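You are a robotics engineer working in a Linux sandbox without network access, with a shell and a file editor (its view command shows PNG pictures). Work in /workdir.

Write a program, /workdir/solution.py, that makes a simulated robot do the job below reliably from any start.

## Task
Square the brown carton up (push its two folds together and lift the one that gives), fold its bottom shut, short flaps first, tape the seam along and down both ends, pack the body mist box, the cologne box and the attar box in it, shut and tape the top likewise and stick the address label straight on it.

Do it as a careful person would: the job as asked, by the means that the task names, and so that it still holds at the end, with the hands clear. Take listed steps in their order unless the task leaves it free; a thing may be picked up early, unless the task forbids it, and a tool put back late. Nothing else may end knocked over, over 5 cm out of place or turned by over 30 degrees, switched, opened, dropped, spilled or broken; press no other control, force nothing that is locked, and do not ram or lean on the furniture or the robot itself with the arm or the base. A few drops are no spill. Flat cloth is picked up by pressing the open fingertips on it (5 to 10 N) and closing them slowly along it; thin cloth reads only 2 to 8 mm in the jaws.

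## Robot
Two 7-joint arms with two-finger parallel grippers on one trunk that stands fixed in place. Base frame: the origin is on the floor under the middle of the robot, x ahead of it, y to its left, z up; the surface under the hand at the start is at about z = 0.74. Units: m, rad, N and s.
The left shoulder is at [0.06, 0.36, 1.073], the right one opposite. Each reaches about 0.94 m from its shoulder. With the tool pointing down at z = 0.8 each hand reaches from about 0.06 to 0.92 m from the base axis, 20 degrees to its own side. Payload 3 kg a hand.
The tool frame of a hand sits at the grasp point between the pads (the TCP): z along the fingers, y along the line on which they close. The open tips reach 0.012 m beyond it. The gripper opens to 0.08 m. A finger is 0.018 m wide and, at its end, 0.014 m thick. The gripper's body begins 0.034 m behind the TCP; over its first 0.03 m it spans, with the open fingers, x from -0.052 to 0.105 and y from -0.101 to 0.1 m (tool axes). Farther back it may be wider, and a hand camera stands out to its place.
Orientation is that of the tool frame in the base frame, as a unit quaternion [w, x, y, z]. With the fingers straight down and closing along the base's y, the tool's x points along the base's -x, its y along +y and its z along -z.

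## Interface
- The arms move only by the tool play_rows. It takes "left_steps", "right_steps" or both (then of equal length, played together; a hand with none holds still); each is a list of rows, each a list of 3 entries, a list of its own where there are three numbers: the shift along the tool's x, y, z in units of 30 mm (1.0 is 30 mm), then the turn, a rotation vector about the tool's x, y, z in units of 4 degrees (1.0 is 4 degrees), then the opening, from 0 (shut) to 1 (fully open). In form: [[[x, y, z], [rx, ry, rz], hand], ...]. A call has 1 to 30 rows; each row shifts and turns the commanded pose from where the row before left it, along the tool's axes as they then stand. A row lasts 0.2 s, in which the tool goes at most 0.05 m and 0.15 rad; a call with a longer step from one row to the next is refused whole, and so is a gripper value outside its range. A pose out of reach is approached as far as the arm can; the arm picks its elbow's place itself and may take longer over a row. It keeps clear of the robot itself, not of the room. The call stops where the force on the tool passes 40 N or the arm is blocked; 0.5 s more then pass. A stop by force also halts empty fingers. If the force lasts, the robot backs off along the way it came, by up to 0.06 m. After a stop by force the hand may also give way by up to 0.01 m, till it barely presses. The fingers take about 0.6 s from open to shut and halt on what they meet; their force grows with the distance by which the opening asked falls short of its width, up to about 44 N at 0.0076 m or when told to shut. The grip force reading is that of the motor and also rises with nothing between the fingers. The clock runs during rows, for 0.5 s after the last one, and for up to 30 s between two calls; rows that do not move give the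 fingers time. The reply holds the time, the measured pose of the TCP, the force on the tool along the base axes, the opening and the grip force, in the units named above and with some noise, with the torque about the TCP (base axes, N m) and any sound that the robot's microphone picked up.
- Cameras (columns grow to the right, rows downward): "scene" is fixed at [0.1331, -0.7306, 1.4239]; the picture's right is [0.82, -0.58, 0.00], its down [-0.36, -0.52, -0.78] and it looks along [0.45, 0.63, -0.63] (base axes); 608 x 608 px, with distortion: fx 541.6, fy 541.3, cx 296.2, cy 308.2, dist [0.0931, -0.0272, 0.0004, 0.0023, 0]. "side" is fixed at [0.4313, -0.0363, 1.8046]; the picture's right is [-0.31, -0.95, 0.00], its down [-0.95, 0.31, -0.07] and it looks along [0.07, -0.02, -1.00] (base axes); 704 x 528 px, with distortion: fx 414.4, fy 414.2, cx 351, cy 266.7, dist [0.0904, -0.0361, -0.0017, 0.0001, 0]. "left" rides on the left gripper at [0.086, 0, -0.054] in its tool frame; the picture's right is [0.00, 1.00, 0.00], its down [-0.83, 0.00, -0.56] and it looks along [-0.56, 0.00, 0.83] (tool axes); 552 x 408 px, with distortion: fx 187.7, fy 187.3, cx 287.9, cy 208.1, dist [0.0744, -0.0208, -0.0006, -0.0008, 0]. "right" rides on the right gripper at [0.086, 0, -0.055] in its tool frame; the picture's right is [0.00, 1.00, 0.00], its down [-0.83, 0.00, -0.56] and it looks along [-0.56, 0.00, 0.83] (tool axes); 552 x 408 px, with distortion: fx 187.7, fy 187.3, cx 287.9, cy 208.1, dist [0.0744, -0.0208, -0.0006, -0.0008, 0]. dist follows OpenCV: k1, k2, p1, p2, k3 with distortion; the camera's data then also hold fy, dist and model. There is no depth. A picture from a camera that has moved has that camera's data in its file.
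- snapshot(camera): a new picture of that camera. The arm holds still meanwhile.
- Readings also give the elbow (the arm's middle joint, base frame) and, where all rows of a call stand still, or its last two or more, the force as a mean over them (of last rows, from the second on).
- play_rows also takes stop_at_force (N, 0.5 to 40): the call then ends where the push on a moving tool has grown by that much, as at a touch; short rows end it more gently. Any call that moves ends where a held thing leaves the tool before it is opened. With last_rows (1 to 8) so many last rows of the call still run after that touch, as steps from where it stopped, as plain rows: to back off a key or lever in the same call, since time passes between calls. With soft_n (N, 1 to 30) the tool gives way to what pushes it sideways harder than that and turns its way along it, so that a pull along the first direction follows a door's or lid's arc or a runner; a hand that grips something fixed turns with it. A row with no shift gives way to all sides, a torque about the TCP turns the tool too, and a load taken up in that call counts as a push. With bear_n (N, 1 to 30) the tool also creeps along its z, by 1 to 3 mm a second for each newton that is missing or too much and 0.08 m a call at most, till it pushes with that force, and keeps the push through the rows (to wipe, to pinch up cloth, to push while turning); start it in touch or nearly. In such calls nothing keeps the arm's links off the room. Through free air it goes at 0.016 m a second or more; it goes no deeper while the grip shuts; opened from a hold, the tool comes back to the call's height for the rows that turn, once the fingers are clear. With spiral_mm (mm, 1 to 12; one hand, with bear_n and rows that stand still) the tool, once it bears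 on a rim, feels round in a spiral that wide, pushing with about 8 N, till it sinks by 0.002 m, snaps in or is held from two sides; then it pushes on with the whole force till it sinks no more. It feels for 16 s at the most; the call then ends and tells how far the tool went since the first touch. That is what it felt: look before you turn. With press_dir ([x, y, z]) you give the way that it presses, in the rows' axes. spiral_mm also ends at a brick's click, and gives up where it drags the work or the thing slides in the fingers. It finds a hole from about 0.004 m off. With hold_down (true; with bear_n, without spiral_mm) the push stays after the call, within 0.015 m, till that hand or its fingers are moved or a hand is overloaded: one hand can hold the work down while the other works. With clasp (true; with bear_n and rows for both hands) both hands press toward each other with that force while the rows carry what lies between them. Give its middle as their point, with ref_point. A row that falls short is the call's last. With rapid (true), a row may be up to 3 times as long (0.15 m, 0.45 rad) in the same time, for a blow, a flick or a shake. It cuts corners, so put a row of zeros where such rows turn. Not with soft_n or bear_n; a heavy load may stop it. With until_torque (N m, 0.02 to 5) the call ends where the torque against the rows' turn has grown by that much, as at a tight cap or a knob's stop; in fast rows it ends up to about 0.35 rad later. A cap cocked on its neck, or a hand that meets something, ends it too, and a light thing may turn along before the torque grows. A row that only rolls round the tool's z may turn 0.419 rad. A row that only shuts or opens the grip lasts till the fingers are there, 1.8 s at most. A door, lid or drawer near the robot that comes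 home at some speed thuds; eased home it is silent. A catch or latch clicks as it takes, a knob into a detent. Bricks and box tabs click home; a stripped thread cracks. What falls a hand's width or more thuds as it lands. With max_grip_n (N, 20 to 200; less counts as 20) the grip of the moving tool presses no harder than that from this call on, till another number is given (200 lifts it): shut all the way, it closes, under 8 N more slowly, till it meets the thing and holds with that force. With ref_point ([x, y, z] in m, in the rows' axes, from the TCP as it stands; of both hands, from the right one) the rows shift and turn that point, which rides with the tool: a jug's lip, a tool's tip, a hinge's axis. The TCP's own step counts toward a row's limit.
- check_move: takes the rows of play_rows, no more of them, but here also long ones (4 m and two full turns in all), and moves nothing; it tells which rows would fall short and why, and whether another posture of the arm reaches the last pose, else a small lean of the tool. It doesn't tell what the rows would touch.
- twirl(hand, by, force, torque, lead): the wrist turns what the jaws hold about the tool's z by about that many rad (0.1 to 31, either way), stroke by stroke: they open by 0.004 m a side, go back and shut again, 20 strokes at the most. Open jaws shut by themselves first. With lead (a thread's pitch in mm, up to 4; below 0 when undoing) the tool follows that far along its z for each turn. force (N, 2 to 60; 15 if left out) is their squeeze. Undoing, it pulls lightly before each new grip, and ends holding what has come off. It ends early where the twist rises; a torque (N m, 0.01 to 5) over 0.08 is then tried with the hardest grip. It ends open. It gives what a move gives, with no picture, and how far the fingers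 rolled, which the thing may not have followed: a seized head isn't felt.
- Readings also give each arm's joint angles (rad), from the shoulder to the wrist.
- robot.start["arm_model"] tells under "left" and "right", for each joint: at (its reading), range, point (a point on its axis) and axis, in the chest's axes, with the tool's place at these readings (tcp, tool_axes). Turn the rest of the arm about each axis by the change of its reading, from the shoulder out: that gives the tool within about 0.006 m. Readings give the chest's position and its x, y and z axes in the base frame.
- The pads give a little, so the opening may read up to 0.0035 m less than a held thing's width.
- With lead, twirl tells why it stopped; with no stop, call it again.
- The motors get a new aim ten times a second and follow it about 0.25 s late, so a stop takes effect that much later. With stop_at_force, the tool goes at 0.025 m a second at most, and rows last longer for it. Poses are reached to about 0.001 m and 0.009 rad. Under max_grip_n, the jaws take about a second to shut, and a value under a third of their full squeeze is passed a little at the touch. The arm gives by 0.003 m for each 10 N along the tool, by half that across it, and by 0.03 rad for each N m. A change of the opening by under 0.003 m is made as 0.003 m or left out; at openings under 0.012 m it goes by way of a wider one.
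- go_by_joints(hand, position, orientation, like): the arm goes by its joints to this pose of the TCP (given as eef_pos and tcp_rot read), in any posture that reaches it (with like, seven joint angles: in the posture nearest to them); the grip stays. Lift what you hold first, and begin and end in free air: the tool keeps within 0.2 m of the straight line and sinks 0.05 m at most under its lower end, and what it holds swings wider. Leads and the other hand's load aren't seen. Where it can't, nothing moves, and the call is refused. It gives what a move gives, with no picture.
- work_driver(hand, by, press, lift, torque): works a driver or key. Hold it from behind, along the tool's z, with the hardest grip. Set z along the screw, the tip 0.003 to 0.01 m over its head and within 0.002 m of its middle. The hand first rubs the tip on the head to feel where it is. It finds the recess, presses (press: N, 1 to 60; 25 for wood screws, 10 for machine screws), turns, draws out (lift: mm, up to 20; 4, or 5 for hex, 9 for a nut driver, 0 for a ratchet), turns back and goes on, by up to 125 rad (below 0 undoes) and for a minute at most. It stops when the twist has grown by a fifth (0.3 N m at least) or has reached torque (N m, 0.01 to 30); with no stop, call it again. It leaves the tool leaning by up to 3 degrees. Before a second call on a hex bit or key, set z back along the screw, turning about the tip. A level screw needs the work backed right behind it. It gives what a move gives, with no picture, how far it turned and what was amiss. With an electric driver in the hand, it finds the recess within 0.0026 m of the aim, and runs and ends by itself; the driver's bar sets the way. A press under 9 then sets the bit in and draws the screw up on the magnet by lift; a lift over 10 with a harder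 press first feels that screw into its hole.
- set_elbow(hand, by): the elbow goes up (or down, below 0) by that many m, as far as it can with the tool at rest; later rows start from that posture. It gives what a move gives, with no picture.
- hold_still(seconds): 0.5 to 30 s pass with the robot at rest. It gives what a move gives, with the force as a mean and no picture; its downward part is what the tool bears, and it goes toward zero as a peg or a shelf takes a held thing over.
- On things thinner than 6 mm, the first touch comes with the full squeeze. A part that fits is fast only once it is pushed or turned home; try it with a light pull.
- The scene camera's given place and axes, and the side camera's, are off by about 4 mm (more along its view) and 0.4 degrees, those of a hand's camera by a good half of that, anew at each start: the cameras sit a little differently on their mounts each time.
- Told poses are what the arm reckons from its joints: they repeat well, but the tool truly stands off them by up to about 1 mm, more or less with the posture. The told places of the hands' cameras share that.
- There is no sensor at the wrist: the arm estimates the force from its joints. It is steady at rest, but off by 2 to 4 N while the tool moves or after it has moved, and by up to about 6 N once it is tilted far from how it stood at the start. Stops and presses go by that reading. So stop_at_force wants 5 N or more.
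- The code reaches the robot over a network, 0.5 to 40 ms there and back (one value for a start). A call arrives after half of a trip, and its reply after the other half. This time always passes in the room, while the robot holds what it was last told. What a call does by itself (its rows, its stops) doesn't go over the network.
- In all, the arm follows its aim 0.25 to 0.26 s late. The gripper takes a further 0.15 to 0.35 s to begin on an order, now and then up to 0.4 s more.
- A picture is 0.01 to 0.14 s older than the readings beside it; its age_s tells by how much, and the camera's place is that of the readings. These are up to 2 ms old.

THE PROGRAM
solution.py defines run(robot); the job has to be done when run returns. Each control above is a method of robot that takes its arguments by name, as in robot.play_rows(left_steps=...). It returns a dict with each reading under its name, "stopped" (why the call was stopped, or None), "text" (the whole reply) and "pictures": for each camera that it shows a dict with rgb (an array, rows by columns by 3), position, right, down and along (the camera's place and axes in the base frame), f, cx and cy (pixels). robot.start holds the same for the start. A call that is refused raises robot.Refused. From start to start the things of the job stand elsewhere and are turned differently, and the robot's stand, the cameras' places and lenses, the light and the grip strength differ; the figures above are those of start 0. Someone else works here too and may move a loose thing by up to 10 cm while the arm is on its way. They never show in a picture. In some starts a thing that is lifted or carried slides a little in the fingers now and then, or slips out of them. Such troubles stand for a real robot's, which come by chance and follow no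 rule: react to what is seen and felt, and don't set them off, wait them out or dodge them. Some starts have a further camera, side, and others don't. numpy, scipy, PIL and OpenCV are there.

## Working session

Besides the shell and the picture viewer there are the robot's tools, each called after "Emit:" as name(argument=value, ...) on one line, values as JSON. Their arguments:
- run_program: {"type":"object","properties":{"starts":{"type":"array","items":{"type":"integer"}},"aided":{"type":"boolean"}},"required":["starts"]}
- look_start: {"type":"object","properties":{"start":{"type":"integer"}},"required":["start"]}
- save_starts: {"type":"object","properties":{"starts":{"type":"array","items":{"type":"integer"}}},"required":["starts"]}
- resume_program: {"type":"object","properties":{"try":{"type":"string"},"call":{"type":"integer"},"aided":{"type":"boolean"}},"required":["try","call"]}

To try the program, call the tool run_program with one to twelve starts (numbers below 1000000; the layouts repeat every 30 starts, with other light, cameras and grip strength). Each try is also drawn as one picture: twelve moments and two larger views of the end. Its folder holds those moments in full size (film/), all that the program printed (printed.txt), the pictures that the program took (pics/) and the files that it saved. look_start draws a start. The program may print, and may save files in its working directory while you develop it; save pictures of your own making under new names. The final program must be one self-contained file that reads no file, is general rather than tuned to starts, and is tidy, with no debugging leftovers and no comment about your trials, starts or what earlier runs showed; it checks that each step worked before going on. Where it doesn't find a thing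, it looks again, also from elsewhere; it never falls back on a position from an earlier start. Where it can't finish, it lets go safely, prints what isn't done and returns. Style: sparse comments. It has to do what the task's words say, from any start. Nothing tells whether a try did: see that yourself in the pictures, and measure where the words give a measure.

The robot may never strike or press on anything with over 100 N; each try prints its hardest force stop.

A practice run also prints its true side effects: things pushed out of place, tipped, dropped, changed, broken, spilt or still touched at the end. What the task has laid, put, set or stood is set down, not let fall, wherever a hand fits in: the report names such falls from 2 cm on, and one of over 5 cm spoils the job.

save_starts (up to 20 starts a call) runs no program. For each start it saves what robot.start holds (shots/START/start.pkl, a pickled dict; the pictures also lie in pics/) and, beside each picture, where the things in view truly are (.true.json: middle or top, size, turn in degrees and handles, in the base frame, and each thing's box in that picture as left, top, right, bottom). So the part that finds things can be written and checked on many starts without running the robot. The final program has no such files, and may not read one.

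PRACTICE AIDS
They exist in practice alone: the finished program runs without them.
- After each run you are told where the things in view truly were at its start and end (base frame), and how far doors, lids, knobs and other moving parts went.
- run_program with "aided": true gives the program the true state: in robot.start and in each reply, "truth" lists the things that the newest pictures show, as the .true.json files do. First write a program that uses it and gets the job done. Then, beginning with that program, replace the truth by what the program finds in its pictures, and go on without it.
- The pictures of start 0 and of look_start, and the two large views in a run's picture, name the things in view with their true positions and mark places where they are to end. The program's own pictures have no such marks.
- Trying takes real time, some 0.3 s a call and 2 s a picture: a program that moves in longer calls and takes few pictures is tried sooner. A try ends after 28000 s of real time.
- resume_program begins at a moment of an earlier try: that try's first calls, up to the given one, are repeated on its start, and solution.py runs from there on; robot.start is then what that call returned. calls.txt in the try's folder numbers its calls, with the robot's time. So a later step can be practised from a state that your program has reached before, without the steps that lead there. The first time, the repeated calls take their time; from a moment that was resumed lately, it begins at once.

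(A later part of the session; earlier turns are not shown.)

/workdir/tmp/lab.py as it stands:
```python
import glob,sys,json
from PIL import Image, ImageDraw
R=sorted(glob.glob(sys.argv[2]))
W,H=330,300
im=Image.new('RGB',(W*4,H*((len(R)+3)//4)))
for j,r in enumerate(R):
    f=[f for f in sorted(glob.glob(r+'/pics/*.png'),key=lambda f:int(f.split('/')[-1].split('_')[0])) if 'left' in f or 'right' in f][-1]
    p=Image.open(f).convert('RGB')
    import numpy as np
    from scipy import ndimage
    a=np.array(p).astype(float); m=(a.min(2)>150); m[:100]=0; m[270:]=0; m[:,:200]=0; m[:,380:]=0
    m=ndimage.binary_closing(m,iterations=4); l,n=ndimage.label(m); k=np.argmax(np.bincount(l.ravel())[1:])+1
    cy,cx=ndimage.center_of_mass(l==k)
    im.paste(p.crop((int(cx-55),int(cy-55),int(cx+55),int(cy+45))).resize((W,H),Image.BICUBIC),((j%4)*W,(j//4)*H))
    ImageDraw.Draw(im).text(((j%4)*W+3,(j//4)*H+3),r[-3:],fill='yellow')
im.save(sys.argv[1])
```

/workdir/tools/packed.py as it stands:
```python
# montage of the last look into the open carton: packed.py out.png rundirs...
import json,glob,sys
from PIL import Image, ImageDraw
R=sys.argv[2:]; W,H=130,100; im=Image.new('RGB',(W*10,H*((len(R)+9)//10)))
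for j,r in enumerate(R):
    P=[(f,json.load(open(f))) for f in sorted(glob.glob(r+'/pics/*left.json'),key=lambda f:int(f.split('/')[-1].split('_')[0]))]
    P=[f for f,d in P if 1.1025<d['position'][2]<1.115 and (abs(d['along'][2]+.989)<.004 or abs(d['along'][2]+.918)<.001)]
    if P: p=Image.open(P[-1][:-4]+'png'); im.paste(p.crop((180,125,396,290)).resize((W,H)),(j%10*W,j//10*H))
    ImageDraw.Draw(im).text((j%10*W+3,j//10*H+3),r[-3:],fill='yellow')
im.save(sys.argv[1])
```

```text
truly, parts that move: brown carton back top flap turns from 90 (shut) to 0 (open) degrees: 0 at the start, -77.6 to 90.3 on the way, 90.3 at the end; brown carton right top flap turns from 90 (shut) to 0 (open) degrees: -0 at the start, -98.1 to 140.7 on the way, 90 at the end; brown carton front top flap turns from 90 (shut) to 0 (open) degrees: 0 at the start, -80.2 to 90.4 on the way, 90.3 at the end; brown carton back wall turns from 90 (shut) to 0 (open) degrees: 178 at the start, 45 to 178 on the way, 90.1 at the end; brown carton left top flap turns from 90 (shut) to 0 (open) degrees: 0 at the start, -96.7 to 140.8 on the way, 90 at the end; brown carton right wall turns from 90 (shut) to 0 (open) degrees: 2 at the start, 2 to 135 on the way, 89.9 at the end; brown carton left wall turns from 90 (shut) to 0 (open) degrees: 2 at the start, 2 to 135 on the way, 89.9 at the end; brown carton right bottom flap turns from 90 (shut) to 0 (open) degrees: -0 at the start, -0 to 153.5 on the way, 89.7 at the end

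start 173: the program ran to its end; ended at 974 s after 535 calls; force stops 0; side effects: cologne box was let fall 2 cm into its place; picture: runs/093_start173/film.png
truly, at the start (base frame, m): brown carton middle [0.419, -0.173, 0.742], turned -60.0 degrees; body mist box middle [0.336, 0.109, 0.758], turned 32.0 degrees; brown carton inside top [0.38, -0.195, 0.813], turned -60.0 degrees; cologne box middle [0.5, 0.031, 0.758], turned -38.0 degrees; attar box middle [0.44, 0.257, 0.758], turned -176.0 degrees; address label middle [0.634, 0.026, 0.815], turned -61.0 degrees; brown carton back top flap middle [0.563, -0.251, 0.751], turned to 0.0 degrees (shut 90.0, open 0.0); brown carton back wall middle [0.488, -0.294, 0.751], turned to 178.0 degrees (shut 90.0, open 0.0); brown carton front top flap middle [0.494, -0.13, 0.742], turned to 0.0 degrees (shut 90.0, open 0.0); brown carton back bottom flap middle [0.414, -0.337, 0.751], turned to 0.0 degrees (shut 90.0, open 0.0); brown carton right bottom flap middle [0.432, -0.361, 0.744], turned to -0.0 degrees (shut 90.0, open 0.0); brown carton left top flap middle [0.475, -0.106, 0.748], turned to 0.0 degrees (shut 90.0, open 0.0); brown carton left wall middle [0.404, -0.147, 0.748], turned to 2.0 degrees (shut 90.0, open 0.0); brown carton front bottom flap middle [0.344, -0.216, 0.742], turned to 0.0 degrees (shut 90.0, open 0.0); label feeder middle [0.672, 0.046, 0.777], turned -61.0 degrees; brown carton left bottom flap middle [0.332, -0.188, 0.748], turned to 0.0 degrees (shut 90.0, open 0.0)
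truly, at the end (base frame, m): brown carton middle [0.473, 0.079, 0.792], turned -173.0 degrees; body mist box middle [0.406, 0.152, 0.765], turned -175.0 degrees; brown carton inside top [0.464, 0.15, 0.748], turned -173.0 degrees; cologne box middle [0.516, 0.158, 0.765], turned 12.0 degrees; attar box middle [0.459, 0.157, 0.761], turned 6.0 degrees; address label middle [0.468, 0.119, 0.845], turned -85.0 degrees; brown carton back top flap middle [0.459, 0.186, 0.843], turned to 90.3 degrees (shut 90.0, open 0.0); brown carton left top flap middle [0.529, 0.158, 0.839], turned to 90.0 degrees (shut 90.0, open 0.0); brown carton back wall middle [0.455, 0.221, 0.792], turned to 90.1 degrees (shut 90.0, open 0.0); brown carton right top flap middle [0.398, 0.142, 0.839], turned to 90.0 degrees (shut 90.0, open 0.0); brown carton front top flap middle [0.468, 0.114, 0.843], turned to 90.3 degrees (shut 90.0, open 0.0); brown carton left wall middle [0.565, 0.163, 0.792], turned to 89.9 degrees (shut 90.0, open 0.0); brown carton right wall middle [0.363, 0.137, 0.792], turned to 89.9 degrees (shut 90.0, open 0.0); brown carton back bottom flap middle [0.459, 0.186, 0.742], turned to 90.0 degrees (shut 90.0, open 0.0); brown carton left bottom flap middle [0.529, 0.158, 0.745], turned to 89.7 degrees (shut 90.0, open 0.0); red tape gun middle [0.457, -0.573, 0.769], turned -3.0 degrees
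truly, parts that move: brown carton back top flap turns from 90 (shut) to 0 (open) degrees: 0 at the start, -78.3 to 90.3 on the way, 90.3 at the end; brown carton back wall turns from 90 (shut) to 0 (open) degrees: 178 at the start, 45 to 178 on the way, 90.1 at the end; brown carton front top flap turns from 90 (shut) to 0 (open) degrees: 0 at the start, -79.2 to 90.4 on the way, 90.3 at the end; brown carton back bottom flap turns from 90 (shut) to 0 (open) degrees: 0 at the start, -1.4 to 90.4 on the way, 90 at the end; brown carton right bottom flap turns from 90 (shut) to 0 (open) degrees: -0 at the start, -0 to 158.2 on the way, 89.7 at the end; brown carton left top flap turns from 90 (shut) to 0 (open) degrees: 0 at the start, -97.6 to 140.7 on the way, 90 at the end; brown carton left wall turns from 90 (shut) to 0 (open) degrees: 2 at the start, 2 to 135 on the way, 89.9 at the end; brown carton front bottom flap turns from 90 (shut) to 0 (open) degrees: 0 at the start, -1.5 to 90.4 on the way, 90 at the end

start 174: the program ran to its end; ended at 958 s after 537 calls; force stops 0; side effects: cologne box was let fall 3 cm into its place; picture: runs/093_start174/film.png
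truly, at the start (base frame, m): brown carton middle [0.431, -0.185, 0.742], turned -104.0 degrees; body mist box middle [0.354, 0.035, 0.758], turned -152.0 degrees; brown carton inside top [0.388, -0.174, 0.813], turned -104.0 degrees; cologne box middle [0.569, 0.084, 0.758], turned 153.0 degrees; attar box middle [0.359, 0.159, 0.758], turned 115.0 degrees; address label middle [0.606, -0.088, 0.815], turned -70.0 degrees; brown carton back top flap middle [0.481, -0.341, 0.751], turned to 0.0 degrees (shut 90.0, open 0.0); brown carton front top flap middle [0.515, -0.206, 0.742], turned to 0.0 degrees (shut 90.0, open 0.0); brown carton left top flap middle [0.519, -0.175, 0.748], turned to 0.0 degrees (shut 90.0, open 0.0); brown carton right top flap middle [0.47, -0.37, 0.744], turned to -0.0 degrees (shut 90.0, open 0.0); brown carton back wall middle [0.397, -0.32, 0.751], turned to 178.0 degrees (shut 90.0, open 0.0); brown carton left wall middle [0.439, -0.155, 0.748], turned to 2.0 degrees (shut 90.0, open 0.0); brown carton right wall middle [0.39, -0.35, 0.744], turned to 2.0 degrees (shut 90.0, open 0.0); label feeder middle [0.646, -0.074, 0.777], turned -70.0 degrees; brown carton back bottom flap middle [0.313, -0.299, 0.751], turned to 0.0 degrees (shut 90.0, open 0.0); brown carton left bottom flap middle [0.359, -0.135, 0.748], turned to 0.0 degrees (shut 90.0, open 0.0)
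truly, at the end (base frame, m): brown carton middle [0.483, 0.04, 0.792], turned -168.0 degrees; body mist box middle [0.414, 0.106, 0.765], turned -170.0 degrees; brown carton inside top [0.468, 0.11, 0.748], turned -168.0 degrees; cologne box middle [0.522, 0.126, 0.765], turned -164.0 degrees; attar box middle [0.465, 0.118, 0.761], turned 11.0 degrees; address label middle [0.476, 0.08, 0.845], turned -79.0 degrees; brown carton back top flap middle [0.46, 0.146, 0.843], turned to 90.3 degrees (shut 90.0, open 0.0); brown carton left top flap middle [0.532, 0.124, 0.839], turned to 90.0 degrees (shut 90.0, open 0.0); brown carton back wall middle [0.452, 0.18, 0.792], turned to 90.1 degrees (shut 90.0, open 0.0); brown carton right top flap middle [0.403, 0.096, 0.839], turned to 90.0 degrees (shut 90.0, open 0.0); brown carton front top flap middle [0.475, 0.075, 0.843], turned to 90.3 degrees (shut 90.0, open 0.0); brown carton left wall middle [0.567, 0.132, 0.792], turned to 89.9 degrees (shut 90.0, open 0.0); brown carton back bottom flap middle [0.46, 0.146, 0.742], turned to 90.0 degrees (shut 90.0, open 0.0); brown carton right wall middle [0.368, 0.089, 0.792], turned to 89.9 degrees (shut 90.0, open 0.0); brown carton left bottom flap middle [0.532, 0.124, 0.745], turned to 89.7 degrees (shut 90.0, open 0.0); brown carton front bottom flap middle [0.475, 0.075, 0.742], turned to 90.0 degrees (shut 90.0, open 0.0)
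truly, parts that move: brown carton back top flap turns from 90 (shut) to 0 (open) degrees: 0 at the start, -79.9 to 90.3 on the way, 90.3 at the end; brown carton front top flap turns from 90 (shut) to 0 (open) degrees: 0 at the start, -78.6 to 90.4 on the way, 90.3 at the end; brown carton left top flap turns from 90 (shut) to 0 (open) degrees: 0 at the start, -97.7 to 140.7 on the way, 90 at the end; brown carton right top flap turns from 90 (shut) to 0 (open) degrees: -0 at the start, -98.2 to 140.7 on the way, 90 at the end; brown carton back wall turns from 90 (shut) to 0 (open) degrees: 178 at the start, 45 to 178 on the way, 90.1 at the end; brown carton left wall turns from 90 (shut) to 0 (open) degrees: 2 at the start, 2 to 135 on the way, 89.9 at the end; brown carton right wall turns from 90 (shut) to 0 (open) degrees: 2 at the start, 2 to 135 on the way, 89.9 at the end; brown carton back bottom flap turns from 90 (shut) to 0 (open) degrees: 0 at the start, 0 to 90.4 on the way, 90 at the end

start 175: the program ran to its end; ended at 1044 s after 586 calls; force stops 0; side effects: body mist box was let fall 2 cm into its place; cologne box was let fall 2 cm into its place; attar box was let fall 2 cm into its place; picture: runs/093_start175/film.png
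truly, at the start (base frame, m): brown carton middle [0.454, -0.103, 0.742], turned -66.0 degrees; body mist box middle [0.377, 0.074, 0.758], turned -92.0 degrees; brown carton inside top [0.414, -0.122, 0.813], turned -66.0 degrees; cologne box middle [0.371, 0.17, 0.758], turned 127.0 degrees; attar box middle [0.496, 0.188, 0.758], turned -136.0 degrees; address label middle [0.635, 0.029, 0.815], turned -50.0 degrees; brown carton back top flap middle [0.591, -0.195, 0.751], turned to 0.0 degrees (shut 90.0, open 0.0); brown carton back wall middle [0.512, -0.231, 0.751], turned to 178.0 degrees (shut 90.0, open 0.0); brown carton back bottom flap middle [0.434, -0.266, 0.751], turned to 0.0 degrees (shut 90.0, open 0.0); brown carton front top flap middle [0.533, -0.067, 0.742], turned to 0.0 degrees (shut 90.0, open 0.0); label feeder middle [0.668, 0.056, 0.777], turned -50.0 degrees; brown carton left top flap middle [0.517, -0.042, 0.748], turned to 0.0 degrees (shut 90.0, open 0.0); brown carton left wall middle [0.442, -0.076, 0.748], turned to 2.0 degrees (shut 90.0, open 0.0); brown carton front bottom flap middle [0.376, -0.139, 0.742], turned to 0.0 degrees (shut 90.0, open 0.0); brown carton left bottom flap middle [0.367, -0.11, 0.748], turned to 0.0 degrees (shut 90.0, open 0.0); carton leaflet middle [0.922, -0.287, 0.873], turned -91.0 degrees
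truly, at the end (base frame, m): brown carton middle [0.456, 0.079, 0.792], turned -168.0 degrees; body mist box middle [0.388, 0.143, 0.765], turned -169.0 degrees; brown carton inside top [0.441, 0.149, 0.748], turned -168.0 degrees; cologne box middle [0.495, 0.163, 0.765], turned 17.0 degrees; attar box middle [0.439, 0.159, 0.761], turned 12.0 degrees; address label middle [0.449, 0.122, 0.845], turned -79.0 degrees; brown carton back top flap middle [0.434, 0.185, 0.843], turned to 90.3 degrees (shut 90.0, open 0.0); brown carton left top flap middle [0.506, 0.163, 0.839], turned to 89.9 degrees (shut 90.0, open 0.0); brown carton back wall middle [0.426, 0.219, 0.792], turned to 90.1 degrees (shut 90.0, open 0.0); brown carton front top flap middle [0.449, 0.114, 0.843], turned to 90.3 degrees (shut 90.0, open 0.0); brown carton right top flap middle [0.376, 0.135, 0.839], turned to 89.9 degrees (shut 90.0, open 0.0); brown carton left wall middle [0.541, 0.171, 0.792], turned to 89.9 degrees (shut 90.0, open 0.0); brown carton back bottom flap middle [0.434, 0.185, 0.742], turned to 90.0 degrees (shut 90.0, open 0.0); brown carton left bottom flap middle [0.506, 0.163, 0.745], turned to 89.7 degrees (shut 90.0, open 0.0); brown carton right wall middle [0.342, 0.128, 0.792], turned to 89.9 degrees (shut 90.0, open 0.0); brown carton front bottom flap middle [0.449, 0.114, 0.742], turned to 90.0 degrees (shut 90.0, open 0.0)
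truly, parts that move: brown carton back top flap turns from 90 (shut) to 0 (open) degrees: 0 at the start, -78 to 90.3 on the way, 90.3 at the end; brown carton back wall turns from 90 (shut) to 0 (open) degrees: 178 at the start, 45 to 178 on the way, 90.1 at the end; brown carton back bottom flap turns from 90 (shut) to 0 (open) degrees: 0 at the start, -1.3 to 90.3 on the way, 90 at the end; brown carton front top flap turns from 90 (shut) to 0 (open) degrees: 0 at the start, -79.8 to 90.3 on the way, 90.3 at the end; brown carton left top flap turns from 90 (shut) to 0 (open) degrees: 0 at the start, -97.1 to 140.7 on the way, 89.9 at the end; brown carton left wall turns from 90 (shut) to 0 (open) degrees: 2 at the start, 2 to 135 on the way, 89.9 at the end; brown carton front bottom flap turns from 90 (shut) to 0 (open) degrees: 0 at the start, -1.3 to 90.4 on the way, 90 at the end; brown carton left bottom flap turns from 90 (shut) to 0 (open) degrees: 0 at the start, 0 to 152.8 on the way, 89.7 at the end

start 176: the program ran to its end; ended at 1156 s after 637 calls; force stops 0; side effects: none; picture: runs/093_start176/film.png
truly, at the start (base frame, m): brown carton middle [0.655, -0.212, 0.742], turned -102.0 degrees; body mist box middle [0.61, 0.053, 0.758], turned -56.0 degrees; brown carton inside top [0.612, -0.203, 0.813], turned -102.0 degrees; cologne box middle [0.767, 0.071, 0.758], turned -84.0 degrees; attar box middle [0.665, 0.176, 0.758], turned -170.0 degrees; address label middle [0.857, -0.075, 0.815], turned -80.0 degrees; brown carton back bottom flap middle [0.542, -0.331, 0.751], turned to 0.0 degrees (shut 90.0, open 0.0); brown carton front bottom flap middle [0.571, -0.194, 0.742], turned to 0.0 degrees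 (shut 90.0, open 0.0); brown carton left bottom flap middle [0.581, -0.166, 0.748], turned to 0.0 degrees (shut 90.0, open 0.0); brown carton right bottom flap middle [0.54, -0.362, 0.744], turned to -0.0 degrees (shut 90.0, open 0.0); brown carton back wall middle [0.626, -0.349, 0.751], turned to 178.0 degrees (shut 90.0, open 0.0); brown carton left wall middle [0.661, -0.183, 0.748], turned to 2.0 degrees (shut 90.0, open 0.0); brown carton right wall middle [0.62, -0.379, 0.744], turned to 2.0 degrees (shut 90.0, open 0.0); brown carton back top flap middle [0.711, -0.367, 0.751], turned to 0.0 degrees (shut 90.0, open 0.0); brown carton left top flap middle [0.742, -0.2, 0.748], turned to 0.0 degrees (shut 90.0, open 0.0); brown carton front top flap middle [0.74, -0.23, 0.742], turned to 0.0 degrees (shut 90.0, open 0.0)
truly, at the end (base frame, m): brown carton middle [0.585, -0.223, 0.792], turned 176.0 degrees; body mist box middle [0.536, -0.137, 0.765], turned 174.0 degrees; brown carton inside top [0.59, -0.151, 0.748], turned 176.0 degrees; cologne box middle [0.645, -0.152, 0.765], turned -179.0 degrees; attar box middle [0.588, -0.139, 0.761], turned 174.0 degrees; address label middle [0.589, -0.18, 0.845], turned -97.0 degrees; brown carton front top flap middle [0.587, -0.187, 0.843], turned to 90.3 degrees (shut 90.0, open 0.0); brown carton right top flap middle [0.524, -0.146, 0.839], turned to 89.9 degrees (shut 90.0, open 0.0); brown carton back top flap middle [0.593, -0.115, 0.843], turned to 90.3 degrees (shut 90.0, open 0.0); brown carton left top flap middle [0.656, -0.156, 0.839], turned to 89.9 degrees (shut 90.0, open 0.0); brown carton right wall middle [0.489, -0.143, 0.792], turned to 89.9 degrees (shut 90.0, open 0.0); brown carton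 front bottom flap middle [0.587, -0.187, 0.742], turned to 90.0 degrees (shut 90.0, open 0.0); brown carton left wall middle [0.692, -0.159, 0.792], turned to 89.9 degrees (shut 90.0, open 0.0); brown carton back wall middle [0.595, -0.079, 0.792], turned to 90.1 degrees (shut 90.0, open 0.0); brown carton left bottom flap middle [0.656, -0.156, 0.745], turned to 89.7 degrees (shut 90.0, open 0.0); brown carton back bottom flap middle [0.593, -0.115, 0.742], turned to 90.0 degrees (shut 90.0, open 0.0)
truly, parts that move: brown carton back bottom flap turns from 90 (shut) to 0 (open) degrees: 0 at the start, -1.5 to 90.4 on the way, 90 at the end; brown carton front bottom flap turns from 90 (shut) to 0 (open) degrees: 0 at the start, -1.5 to 90.4 on the way, 90 at the end; brown carton left bottom flap turns from 90 (shut) to 0 (open) degrees: 0 at the start, 0 to 151.3 on the way, 89.7 at the end; brown carton right bottom flap turns from 90 (shut) to 0 (open) degrees: -0 at the start, -0 to 156.1 on the way, 89.7 at the end; brown carton back wall turns from 90 (shut) to 0 (open) degrees: 178 at the start, 45 to 178 on the way, 90.1 at the end; brown carton left wall turns from 90 (shut) to 0 (open) degrees: 2 at the start, 2 to 135 on the way, 89.9 at the end; brown carton right wall turns from 90 (shut) to 0 (open) degrees: 2 at the start, 2 to 135 on the way, 89.9 at the end; brown carton back top flap turns from 90 (shut) to 0 (open) degrees: 0 at the start, -80.1 to 90.3 on the way, 90.3 at the end

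start 177: the program ran to its end; ended at 1024 s after 583 calls; force stops 0; side effects: none; picture: runs/093_start177/film.png
truly, at the start (base frame, m): brown carton middle [0.42, -0.178, 0.742], turned -66.0 degrees; body mist box middle [0.481, 0.156, 0.758], turned -20.0 degrees; brown carton inside top [0.379, -0.196, 0.813], turned -66.0 degrees; cologne box middle [0.364, 0.192, 0.758], turned -170.0 degrees; attar box middle [0.486, 0.021, 0.758], turned 97.0 degrees; address label middle [0.634, 0.032, 0.815], turned -118.0 degrees; brown carton back top flap middle [0.556, -0.269, 0.751], turned to 0.0 degrees (shut 90.0, open 0.0); brown carton right top flap middle [0.565, -0.298, 0.744], turned to -0.0 degrees (shut 90.0, open 0.0); brown carton back wall middle [0.478, -0.305, 0.751], turned to 178.0 degrees (shut 90.0, open 0.0); label feeder middle [0.672, 0.012, 0.777], turned -118.0 degrees; brown carton right wall middle [0.49, -0.333, 0.744], turned to 2.0 degrees (shut 90.0, open 0.0); brown carton front top flap middle [0.498, -0.142, 0.742], turned to 0.0 degrees (shut 90.0, open 0.0); brown carton left top flap middle [0.482, -0.116, 0.748], turned to 0.0 degrees (shut 90.0, open 0.0); brown carton left wall middle [0.407, -0.15, 0.748], turned to 2.0 degrees (shut 90.0, open 0.0); brown carton back bottom flap middle [0.399, -0.341, 0.751], turned to 0.0 degrees (shut 90.0, open 0.0); brown carton right bottom flap middle [0.415, -0.366, 0.744], turned to -0.0 degrees (shut 90.0, open 0.0)
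truly, at the end (base frame, m): brown carton middle [0.486, 0.077, 0.792], turned -176.0 degrees; body mist box middle [0.425, 0.15, 0.765], turned 3.0 degrees; brown carton inside top [0.481, 0.149, 0.748], turned -176.0 degrees; cologne box middle [0.535, 0.155, 0.765], turned 10.0 degrees; attar box middle [0.477, 0.162, 0.761], turned 4.0 degrees; address label middle [0.484, 0.119, 0.845], turned -86.0 degrees; brown carton back top flap middle [0.478, 0.185, 0.843], turned to 90.3 degrees (shut 90.0, open 0.0); brown carton left top flap middle [0.547, 0.154, 0.839], turned to 90.0 degrees (shut 90.0, open 0.0); brown carton back wall middle [0.475, 0.221, 0.792], turned to 90.1 degrees (shut 90.0, open 0.0); brown carton right top flap middle [0.415, 0.144, 0.839], turned to 90.0 degrees (shut 90.0, open 0.0); brown carton front top flap middle [0.484, 0.113, 0.843], turned to 90.3 degrees (shut 90.0, open 0.0); brown carton left wall middle [0.582, 0.157, 0.792], turned to 89.9 degrees (shut 90.0, open 0.0); brown carton right wall middle [0.379, 0.141, 0.792], turned to 89.9 degrees (shut 90.0, open 0.0); brown carton back bottom flap middle [0.478, 0.185, 0.742], turned to 90.0 degrees (shut 90.0, open 0.0); brown carton left bottom flap middle [0.547, 0.154, 0.745], turned to 89.7 degrees (shut 90.0, open 0.0); red tape gun middle [0.596, -0.543, 0.769], turned -4.0 degrees
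truly, parts that move: brown carton back top flap turns from 90 (shut) to 0 (open) degrees: 0 at the start, -79.9 to 90.3 on the way, 90.3 at the end; brown carton right top flap turns from 90 (shut) to 0 (open) degrees: -0 at the start, -99.3 to 140.8 on the way, 90 at the end; brown carton back wall turns from 90 (shut) to 0 (open) degrees: 178 at the start, 45 to 178 on the way, 90.1 at the end; brown carton right wall turns from 90 (shut) to 0 (open) degrees: 2 at the start, 2 to 135 on the way, 89.9 at the end; brown carton front top flap turns from 90 (shut) to 0 (open) degrees: 0 at the start, -77.9 to 90.3 on the way, 90.3 at the end; brown carton left top flap turns from 90 (shut) to 0 (open) degrees: 0 at the start, -96.9 to 140.7 on the way, 90 at the end; brown carton left wall turns from 90 (shut) to 0 (open) degrees: 2 at the start, 2 to 135 on the way, 89.9 at the end; brown carton back bottom flap turns from 90 (shut) to 0 (open) degrees: 0 at the start, 0 to 90.4 on the way, 90 at the end

start 178: the program ran to its end; ended at 1022 s after 575 calls; force stops 0; side effects: none; picture: runs/093_start178/film.png
truly, at the start (base frame, m): brown carton middle [0.577, -0.218, 0.742], turned -106.0 degrees; body mist box middle [0.639, -0.031, 0.758], turned 97.0 degrees; brown carton inside top [0.534, -0.206, 0.813], turned -106.0 degrees; cologne box middle [0.586, 0.174, 0.758], turned 45.0 degrees; attar box middle [0.462, 0.038, 0.758], turned 43.0 degrees; address label middle [0.76, -0.007, 0.815], turned -102.0 degrees; brown carton back wall middle [0.538, -0.353, 0.751], turned to 178.0 degrees (shut 90.0, open 0.0); brown carton back bottom flap middle [0.455, -0.329, 0.751], turned to 0.0 degrees (shut 90.0, open 0.0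); brown carton right wall middle [0.53, -0.382, 0.744], turned to 2.0 degrees (shut 90.0, open 0.0); brown carton right bottom flap middle [0.45, -0.359, 0.744], turned to -0.0 degrees (shut 90.0, open 0.0); brown carton back top flap middle [0.621, -0.376, 0.751], turned to 0.0 degrees (shut 90.0, open 0.0); brown carton right top flap middle [0.609, -0.404, 0.744], turned to -0.0 degrees (shut 90.0, open 0.0); brown carton front bottom flap middle [0.494, -0.194, 0.742], turned to 0.0 degrees (shut 90.0, open 0.0); brown carton left wall middle [0.585, -0.189, 0.748], turned to 2.0 degrees (shut 90.0, open 0.0); brown carton left bottom flap middle [0.506, -0.166, 0.748], turned to 0.0 degrees (shut 90.0, open 0.0); brown carton front top flap middle [0.66, -0.242, 0.742], turned to 0.0 degrees (shut 90.0, open 0.0)
truly, at the end (base frame, m): brown carton middle [0.51, 0.028, 0.792], turned -176.0 degrees; body mist box middle [0.45, 0.103, 0.765], turned 2.0 degrees; brown carton inside top [0.505, 0.1, 0.748], turned -176.0 degrees; cologne box middle [0.56, 0.105, 0.765], turned 9.0 degrees; attar box middle [0.502, 0.112, 0.761], turned 3.0 degrees; address label middle [0.508, 0.069, 0.845], turned -87.0 degrees; brown carton back top flap middle [0.503, 0.136, 0.843], turned to 90.3 degrees (shut 90.0, open 0.0); brown carton back wall middle [0.501, 0.172, 0.792], turned to 90.0 degrees (shut 90.0, open 0.0); brown carton right top flap middle [0.44, 0.096, 0.839], turned to 90.0 degrees (shut 90.0, open 0.0); brown carton left top flap middle [0.572, 0.105, 0.839], turned to 90.0 degrees (shut 90.0, open 0.0); brown carton front top flap middle [0.508, 0.064, 0.843], turned to 90.3 degrees (shut 90.0, open 0.0); brown carton right wall middle [0.404, 0.093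, 0.792], turned to 90.0 degrees (shut 90.0, open 0.0); brown carton left wall middle [0.607, 0.107, 0.792], turned to 90.0 degrees (shut 90.0, open 0.0); brown carton back bottom flap middle [0.503, 0.136, 0.742], turned to 90.0 degrees (shut 90.0, open 0.0); brown carton left bottom flap middle [0.572, 0.105, 0.745], turned to 89.7 degrees (shut 90.0, open 0.0); brown carton front bottom flap middle [0.508, 0.064, 0.742], turned to 90.0 degrees (shut 90.0, open 0.0)
truly, parts that move: brown carton back wall turns from 90 (shut) to 0 (open) degrees: 178 at the start, 45 to 178 on the way, 90 at the end; brown carton back bottom flap turns from 90 (shut) to 0 (open) degrees: 0 at the start, -1.1 to 90.4 on the way, 90 at the end; brown carton right wall turns from 90 (shut) to 0 (open) degrees: 2 at the start, 2 to 135 on the way, 90 at the end; brown carton right bottom flap turns from 90 (shut) to 0 (open) degrees: -0 at the start, -0 to 156.2 on the way, 89.7 at the end; brown carton back top flap turns from 90 (shut) to 0 (open) degrees: 0 at the start, -79.5 to 90.3 on the way, 90.3 at the end; brown carton right top flap turns from 90 (shut) to 0 (open) degrees: -0 at the start, -98.7 to 140.8 on the way, 90 at the end; brown carton front bottom flap turns from 90 (shut) to 0 (open) degrees: 0 at the start, -1 to 90.4 on the way, 90 at the end; brown carton left wall turns from 90 (shut) to 0 (open) degrees: 2 at the start, 2 to 135 on the way, 90 at the end

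start 179: the program ran to its end; ended at 973 s after 536 calls; force stops 0; side effects: attar box was let fall 2 cm into its place; picture: runs/093_start179/film.png
truly, at the start (base frame, m): brown carton middle [0.495, -0.19, 0.742], turned -90.0 degrees; body mist box middle [0.433, -0.021, 0.758], turned 74.0 degrees; brown carton inside top [0.45, -0.19, 0.813], turned -90.0 degrees; cologne box middle [0.574, -0.021, 0.758], turned 150.0 degrees; attar box middle [0.436, 0.154, 0.758], turned 40.0 degrees; address label middle [0.688, -0.06, 0.815], turned -90.0 degrees; brown carton back top flap middle [0.581, -0.33, 0.751], turned to 0.0 degrees (shut 90.0, open 0.0); brown carton right top flap middle [0.577, -0.36, 0.744], turned to -0.0 degrees (shut 90.0, open 0.0); brown carton back wall middle [0.495, -0.33, 0.751], turned to 178.0 degrees (shut 90.0, open 0.0); brown carton front top flap middle [0.581, -0.19, 0.742], turned to 0.0 degrees (shut 90.0, open 0.0); brown carton right wall middle [0.495, -0.36, 0.744], turned to 2.0 degrees (shut 90.0, open 0.0); brown carton left top flap middle [0.577, -0.16, 0.748], turned to 0.0 degrees (shut 90.0, open 0.0); brown carton left wall middle [0.495, -0.16, 0.748], turned to 2.0 degrees (shut 90.0, open 0.0); brown carton back bottom flap middle [0.409, -0.33, 0.751], turned to 0.0 degrees (shut 90.0, open 0.0); brown carton right bottom flap middle [0.413, -0.36, 0.744], turned to -0.0 degrees (shut 90.0, open 0.0); label feeder middle [0.731, -0.06, 0.777], turned -90.0 degrees
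truly, at the end (base frame, m): brown carton middle [0.535, -0.003, 0.792], turned 179.0 degrees; body mist box middle [0.481, 0.08, 0.765], turned 178.0 degrees; brown carton inside top [0.536, 0.069, 0.748], turned 179.0 degrees; cologne box middle [0.59, 0.07, 0.765], turned 3.0 degrees; address label middle [0.534, 0.039, 0.845], turned -92.0 degrees; brown carton back top flap middle [0.537, 0.105, 0.843], turned to 90.3 degrees (shut 90.0, open 0.0); brown carton back wall middle [0.538, 0.141, 0.792], turned to 89.9 degrees (shut 90.0, open 0.0); brown carton right top flap middle [0.47, 0.07, 0.839], turned to 90.0 degrees (shut 90.0, open 0.0); brown carton left top flap middle [0.603, 0.068, 0.839], turned to 90.0 degrees (shut 90.0, open 0.0); brown carton front top flap middle [0.536, 0.033, 0.843], turned to 90.3 degrees (shut 90.0, open 0.0); brown carton right wall middle [0.435, 0.071, 0.792], turned to 90.1 degrees (shut 90.0, open 0.0); brown carton back bottom flap middle [0.537, 0.105, 0.742], turned to 90.0 degrees (shut 90.0, open 0.0); brown carton left wall middle [0.638, 0.068, 0.792], turned to 90.1 degrees (shut 90.0, open 0.0); red tape gun middle [0.555, -0.608, 0.769], turned 10.0 degrees
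truly, parts that move: brown carton back top flap turns from 90 (shut) to 0 (open) degrees: 0 at the start, -77.6 to 90.3 on the way, 90.3 at the end; brown carton right top flap turns from 90 (shut) to 0 (open) degrees: -0 at the start, -98.3 to 137.9 on the way, 90 at the end; brown carton back wall turns from 90 (shut) to 0 (open) degrees: 178 at the start, 45 to 178 on the way, 89.9 at the end; brown carton front top flap turns from 90 (shut) to 0 (open) degrees: 0 at the start, -79.8 to 90.3 on the way, 90.3 at the end; brown carton right wall turns from 90 (shut) to 0 (open) degrees: 2 at the start, 2 to 135 on the way, 90.1 at the end; brown carton left top flap turns from 90 (shut) to 0 (open) degrees: 0 at the start, -97.4 to 140.7 on the way, 90 at the end; brown carton left wall turns from 90 (shut) to 0 (open) degrees: 2 at the start, 2 to 135 on the way, 90.1 at the end; brown carton back bottom flap turns from 90 (shut) to 0 (open) degrees: 0 at the start, -1.3 to 90.4 on the way, 90 at the end

start 180: the program ran to its end; ended at 1097 s after 607 calls; force stops 0; side effects: body mist box was let fall 2 cm into its place; cologne box was let fall 2 cm into its place; picture: runs/093_start180/film.png
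truly, at the start (base frame, m): brown carton middle [0.498, -0.147, 0.742], turned -76.0 degrees; body mist box middle [0.406, 0.089, 0.758], turned -33.0 degrees; brown carton inside top [0.455, -0.158, 0.813], turned -76.0 degrees; cologne box middle [0.665, 0.143, 0.758], turned -73.0 degrees; attar box middle [0.525, 0.048, 0.758], turned 152.0 degrees; address label middle [0.636, -0.085, 0.815], turned -77.0 degrees; brown carton back top flap middle [0.616, -0.262, 0.751], turned to 0.0 degrees (shut 90.0, open 0.0); brown carton right top flap middle [0.62, -0.292, 0.744], turned to -0.0 degrees (shut 90.0, open 0.0); brown carton back wall middle [0.533, -0.283, 0.751], turned to 178.0 degrees (shut 90.0, open 0.0); brown carton right wall middle [0.54, -0.312, 0.744], turned to 2.0 degrees (shut 90.0, open 0.0); brown carton front top flap middle [0.582, -0.126, 0.742], turned to 0.0 degrees (shut 90.0, open 0.0); label feeder middle [0.678, -0.076, 0.777], turned -77.0 degrees; brown carton left top flap middle [0.571, -0.098, 0.748], turned to 0.0 degrees (shut 90.0, open 0.0); brown carton back bottom flap middle [0.449, -0.304, 0.751], turned to 0.0 degrees (shut 90.0, open 0.0); brown carton left wall middle [0.491, -0.118, 0.748], turned to 2.0 degrees (shut 90.0, open 0.0); brown carton right bottom flap middle [0.46, -0.332, 0.744], turned to -0.0 degrees (shut 90.0, open 0.0)
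truly, at the end (base frame, m): brown carton middle [0.509, 0.031, 0.792], turned -176.0 degrees; body mist box middle [0.45, 0.107, 0.765], turned -178.0 degrees; brown carton inside top [0.504, 0.102, 0.748], turned -176.0 degrees; cologne box middle [0.561, 0.109, 0.765], turned 10.0 degrees; attar box middle [0.504, 0.113, 0.761], turned 4.0 degrees; address label middle [0.506, 0.074, 0.845], turned -86.0 degrees; brown carton back top flap middle [0.501, 0.139, 0.843], turned to 90.3 degrees (shut 90.0, open 0.0); brown carton back wall middle [0.499, 0.174, 0.792], turned to 90.1 degrees (shut 90.0, open 0.0); brown carton right top flap middle [0.438, 0.098, 0.839], turned to 90.0 degrees (shut 90.0, open 0.0); brown carton left top flap middle [0.57, 0.107, 0.839], turned to 90.0 degrees (shut 90.0, open 0.0); red tape gun middle [0.471, -0.477, 0.769], turned 13.0 degrees; brown carton front top flap middle [0.506, 0.066, 0.843], turned to 90.3 degrees (shut 90.0, open 0.0); brown carton right wall middle [0.402, 0.095, 0.792], turned to 89.9 degrees (shut 90.0, open 0.0); brown carton left wall middle [0.606, 0.11, 0.792], turned to 89.9 degrees (shut 90.0, open 0.0); brown carton back bottom flap middle [0.501, 0.139, 0.742], turned to 90.0 degrees (shut 90.0, open 0.0); brown carton left bottom flap middle [0.57, 0.107, 0.745], turned to 89.7 degrees (shut 90.0, open 0.0)
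truly, parts that move: brown carton back top flap turns from 90 (shut) to 0 (open) degrees: 0 at the start, -79.5 to 90.3 on the way, 90.3 at the end; brown carton right top flap turns from 90 (shut) to 0 (open) degrees: -0 at the start, -98.3 to 140.8 on the way, 90 at the end; brown carton back wall turns from 90 (shut) to 0 (open) degrees: 178 at the start, 45 to 178 on the way, 90.1 at the end; brown carton right wall turns from 90 (shut) to 0 (open) degrees: 2 at the start, 2 to 135 on the way, 89.9 at the end; brown carton front top flap turns from 90 (shut) to 0 (open) degrees: 0 at the start, -78.9 to 90.3 on the way, 90.3 at the end; brown carton left top flap turns from 90 (shut) to 0 (open) degrees: 0 at the start, -96.6 to 140.7 on the way, 90 at the end; brown carton back bottom flap turns from 90 (shut) to 0 (open) degrees: 0 at the start, -0.9 to 90.4 on the way, 90 at the end; brown carton left wall turns from 90 (shut) to 0 (open) degrees: 2 at the start, 2 to 135 on the way, 89.9 at the end

start 181: the program ran to its end; ended at 1035 s after 577 calls; force stops 0; side effects: cologne box was let fall 2 cm into its place; picture: runs/093_start181/film.png
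truly, at the start (base frame, m): brown carton middle [0.414, -0.254, 0.742], turned -35.0 degrees; body mist box middle [0.376, -0.015, 0.758], turned 167.0 degrees; brown carton inside top [0.388, -0.29, 0.813], turned -35.0 degrees; cologne box middle [0.503, -0.007, 0.758], turned 86.0 degrees; attar box middle [0.362, 0.162, 0.758], turned 63.0 degrees; address label middle [0.623, 0.015, 0.815], turned -113.0 degrees; brown carton back wall middle [0.529, -0.333, 0.751], turned to 178.0 degrees (shut 90.0, open 0.0); brown carton back top flap middle [0.578, -0.262, 0.751], turned to 0.0 degrees (shut 90.0, open 0.0); brown carton back bottom flap middle [0.479, -0.404, 0.751], turned to 0.0 degrees (shut 90.0, open 0.0); brown carton right bottom flap middle [0.506, -0.418, 0.744], turned to -0.0 degrees (shut 90.0, open 0.0); brown carton front top flap middle [0.463, -0.183, 0.742], turned to 0.0 degrees (shut 90.0, open 0.0); label feeder middle [0.662, -0.002, 0.777], turned -113.0 degrees; brown carton left wall middle [0.389, -0.236, 0.748], turned to 2.0 degrees (shut 90.0, open 0.0); brown carton left top flap middle [0.436, -0.169, 0.748], turned to 0.0 degrees (shut 90.0, open 0.0); brown carton front bottom flap middle [0.364, -0.325, 0.742], turned to 0.0 degrees (shut 90.0, open 0.0); brown carton left bottom flap middle [0.342, -0.304, 0.748], turned to 0.0 degrees (shut 90.0, open 0.0)
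truly, at the end (base frame, m): brown carton middle [0.475, 0.06, 0.792], turned -171.0 degrees; body mist box middle [0.409, 0.129, 0.765], turned 7.0 degrees; brown carton inside top [0.464, 0.131, 0.748], turned -171.0 degrees; cologne box middle [0.519, 0.144, 0.765], turned -165.0 degrees; attar box middle [0.46, 0.143, 0.761], turned 8.0 degrees; address label middle [0.47, 0.102, 0.845], turned -82.0 degrees; brown carton back top flap middle [0.458, 0.167, 0.843], turned to 90.3 degrees (shut 90.0, open 0.0); brown carton left top flap middle [0.529, 0.141, 0.839], turned to 90.0 degrees (shut 90.0, open 0.0); brown carton back wall middle [0.453, 0.202, 0.792], turned to 90.1 degrees (shut 90.0, open 0.0); brown carton right top flap middle [0.399, 0.12, 0.839], turned to 90.0 degrees (shut 90.0, open 0.0); brown carton front top flap middle [0.47, 0.095, 0.843], turned to 90.3 degrees (shut 90.0, open 0.0); brown carton left wall middle [0.565, 0.147, 0.792], turned to 89.9 degrees (shut 90.0, open 0.0); brown carton right wall middle [0.364, 0.115, 0.792], turned to 89.9 degrees (shut 90.0, open 0.0); brown carton back bottom flap middle [0.458, 0.167, 0.742], turned to 90.0 degrees (shut 90.0, open 0.0); brown carton left bottom flap middle [0.529, 0.141, 0.745], turned to 89.7 degrees (shut 90.0, open 0.0); brown carton front bottom flap middle [0.47, 0.095, 0.742], turned to 90.0 degrees (shut 90.0, open 0.0)
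truly, parts that move: brown carton back wall turns from 90 (shut) to 0 (open) degrees: 178 at the start, 45 to 178 on the way, 90.1 at the end; brown carton back top flap turns from 90 (shut) to 0 (open) degrees: 0 at the start, -79.8 to 90.3 on the way, 90.3 at the end; brown carton back bottom flap turns from 90 (shut) to 0 (open) degrees: 0 at the start, 0 to 90.4 on the way, 90 at the end; brown carton right bottom flap turns from 90 (shut) to 0 (open) degrees: -0 at the start, -0.1 to 153.4 on the way, 89.7 at the end; brown carton front top flap turns from 90 (shut) to 0 (open) degrees: 0 at the start, -77.9 to 90.3 on the way, 90.3 at the end; brown carton left wall turns from 90 (shut) to 0 (open) degrees: 2 at the start, 2 to 135 on the way, 89.9 at the end; brown carton left top flap turns from 90 (shut) to 0 (open) degrees: 0 at the start, -96.1 to 140.7 on the way, 90 at the end; brown carton front bottom flap turns from 90 (shut) to 0 (open) degrees: 0 at the start, 0 to 90.4 on the way, 90 at the end
```

```bash
cd /workdir; cat runs/093_*/printed.txt; python3 tools/ends.py tmp/b.png runs/093_start17[0-5]; python3 tools/ends.py tmp/c.png runs/093_start17[6-9] runs/093_start18*; python3 tools/packed.py tmp/d.png runs/093_start*; python3 tmp/lab.py tmp/e.png 'runs/093_start*'; for r in runs/092_start* runs/093_start*; do echo $r $(grep -c -i -E "thud|slip|left the|leaves" $r/calls.txt); done; head -c 600 runs/093_start180/calls.txt; cmp solution.py runs/093_start180/solution.py && echo same
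```

```text
runs/093_start170 2 [241, 247, 507, 513, 580]
runs/093_start171 2 [269, 274, 534, 541, 604]
runs/093_start172 2 [258, 263, 523, 530, 598]
runs/093_start173 2 [254, 260, 515, 521, 585]
runs/093_start174 2 [255, 260, 518, 524, 589]
runs/093_start175 2 [260, 266, 563, 570, 639]
runs/093_start176 2 [245, 251, 618, 623, 691]
runs/093_start177 2 [258, 263, 562, 568, 636]
runs/093_start178 2 [250, 256, 551, 559, 629]
runs/093_start179 2 [241, 247, 514, 519, 587]
runs/093_start180 2 [320, 326, 586, 593, 660]
runs/093_start181 2 [257, 262, 557, 563, 629]
runs/092_start112 0
runs/092_start117 0
runs/092_start118 0
runs/092_start132 0
runs/092_start134 0
runs/092_start150 0
runs/092_start157 0
runs/093_start170 0
runs/093_start171 0
runs/093_start172 0
runs/093_start173 0
runs/093_start174 0
runs/093_start175 0
runs/093_start176 0
runs/093_start177 0
runs/093_start178 0
runs/093_start179 0
runs/093_start180 0
runs/093_start181 0
1 1.1 s play_rows
2 2.7 s play_rows
3 2.8 s snapshot
4 3.0 s snapshot
5 5.7 s play_rows
6 5.7 s snapshot
7 5.8 s snapshot
8 27.4 s play_rows
9 28.5 s play_rows
10 28.6 s snapshot
11 28.7 s snapshot
12 30.5 s play_rows
13 34.2 s play_rows
14 36.2 s play_rows
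15 36.2 s snapshot
16 37.2 s play_rows
17 38.8 s play_rows
18 38.8 s snapshot
19 40.0 s play_rows
20 42.1 s play_rows
21 45.1 s play_rows
22 46.2 s play_rows
23 48.5 s play_rows
24 54.4 s play_rows
25 55.9 s go_by_joints
26 57.2 s play_rows
27 57.9 s play_rows
28 59.5 s play_rows
29 61.4 s play_rows
30 62.7 s play_rows
31 64.8 s play_rows
3same
```

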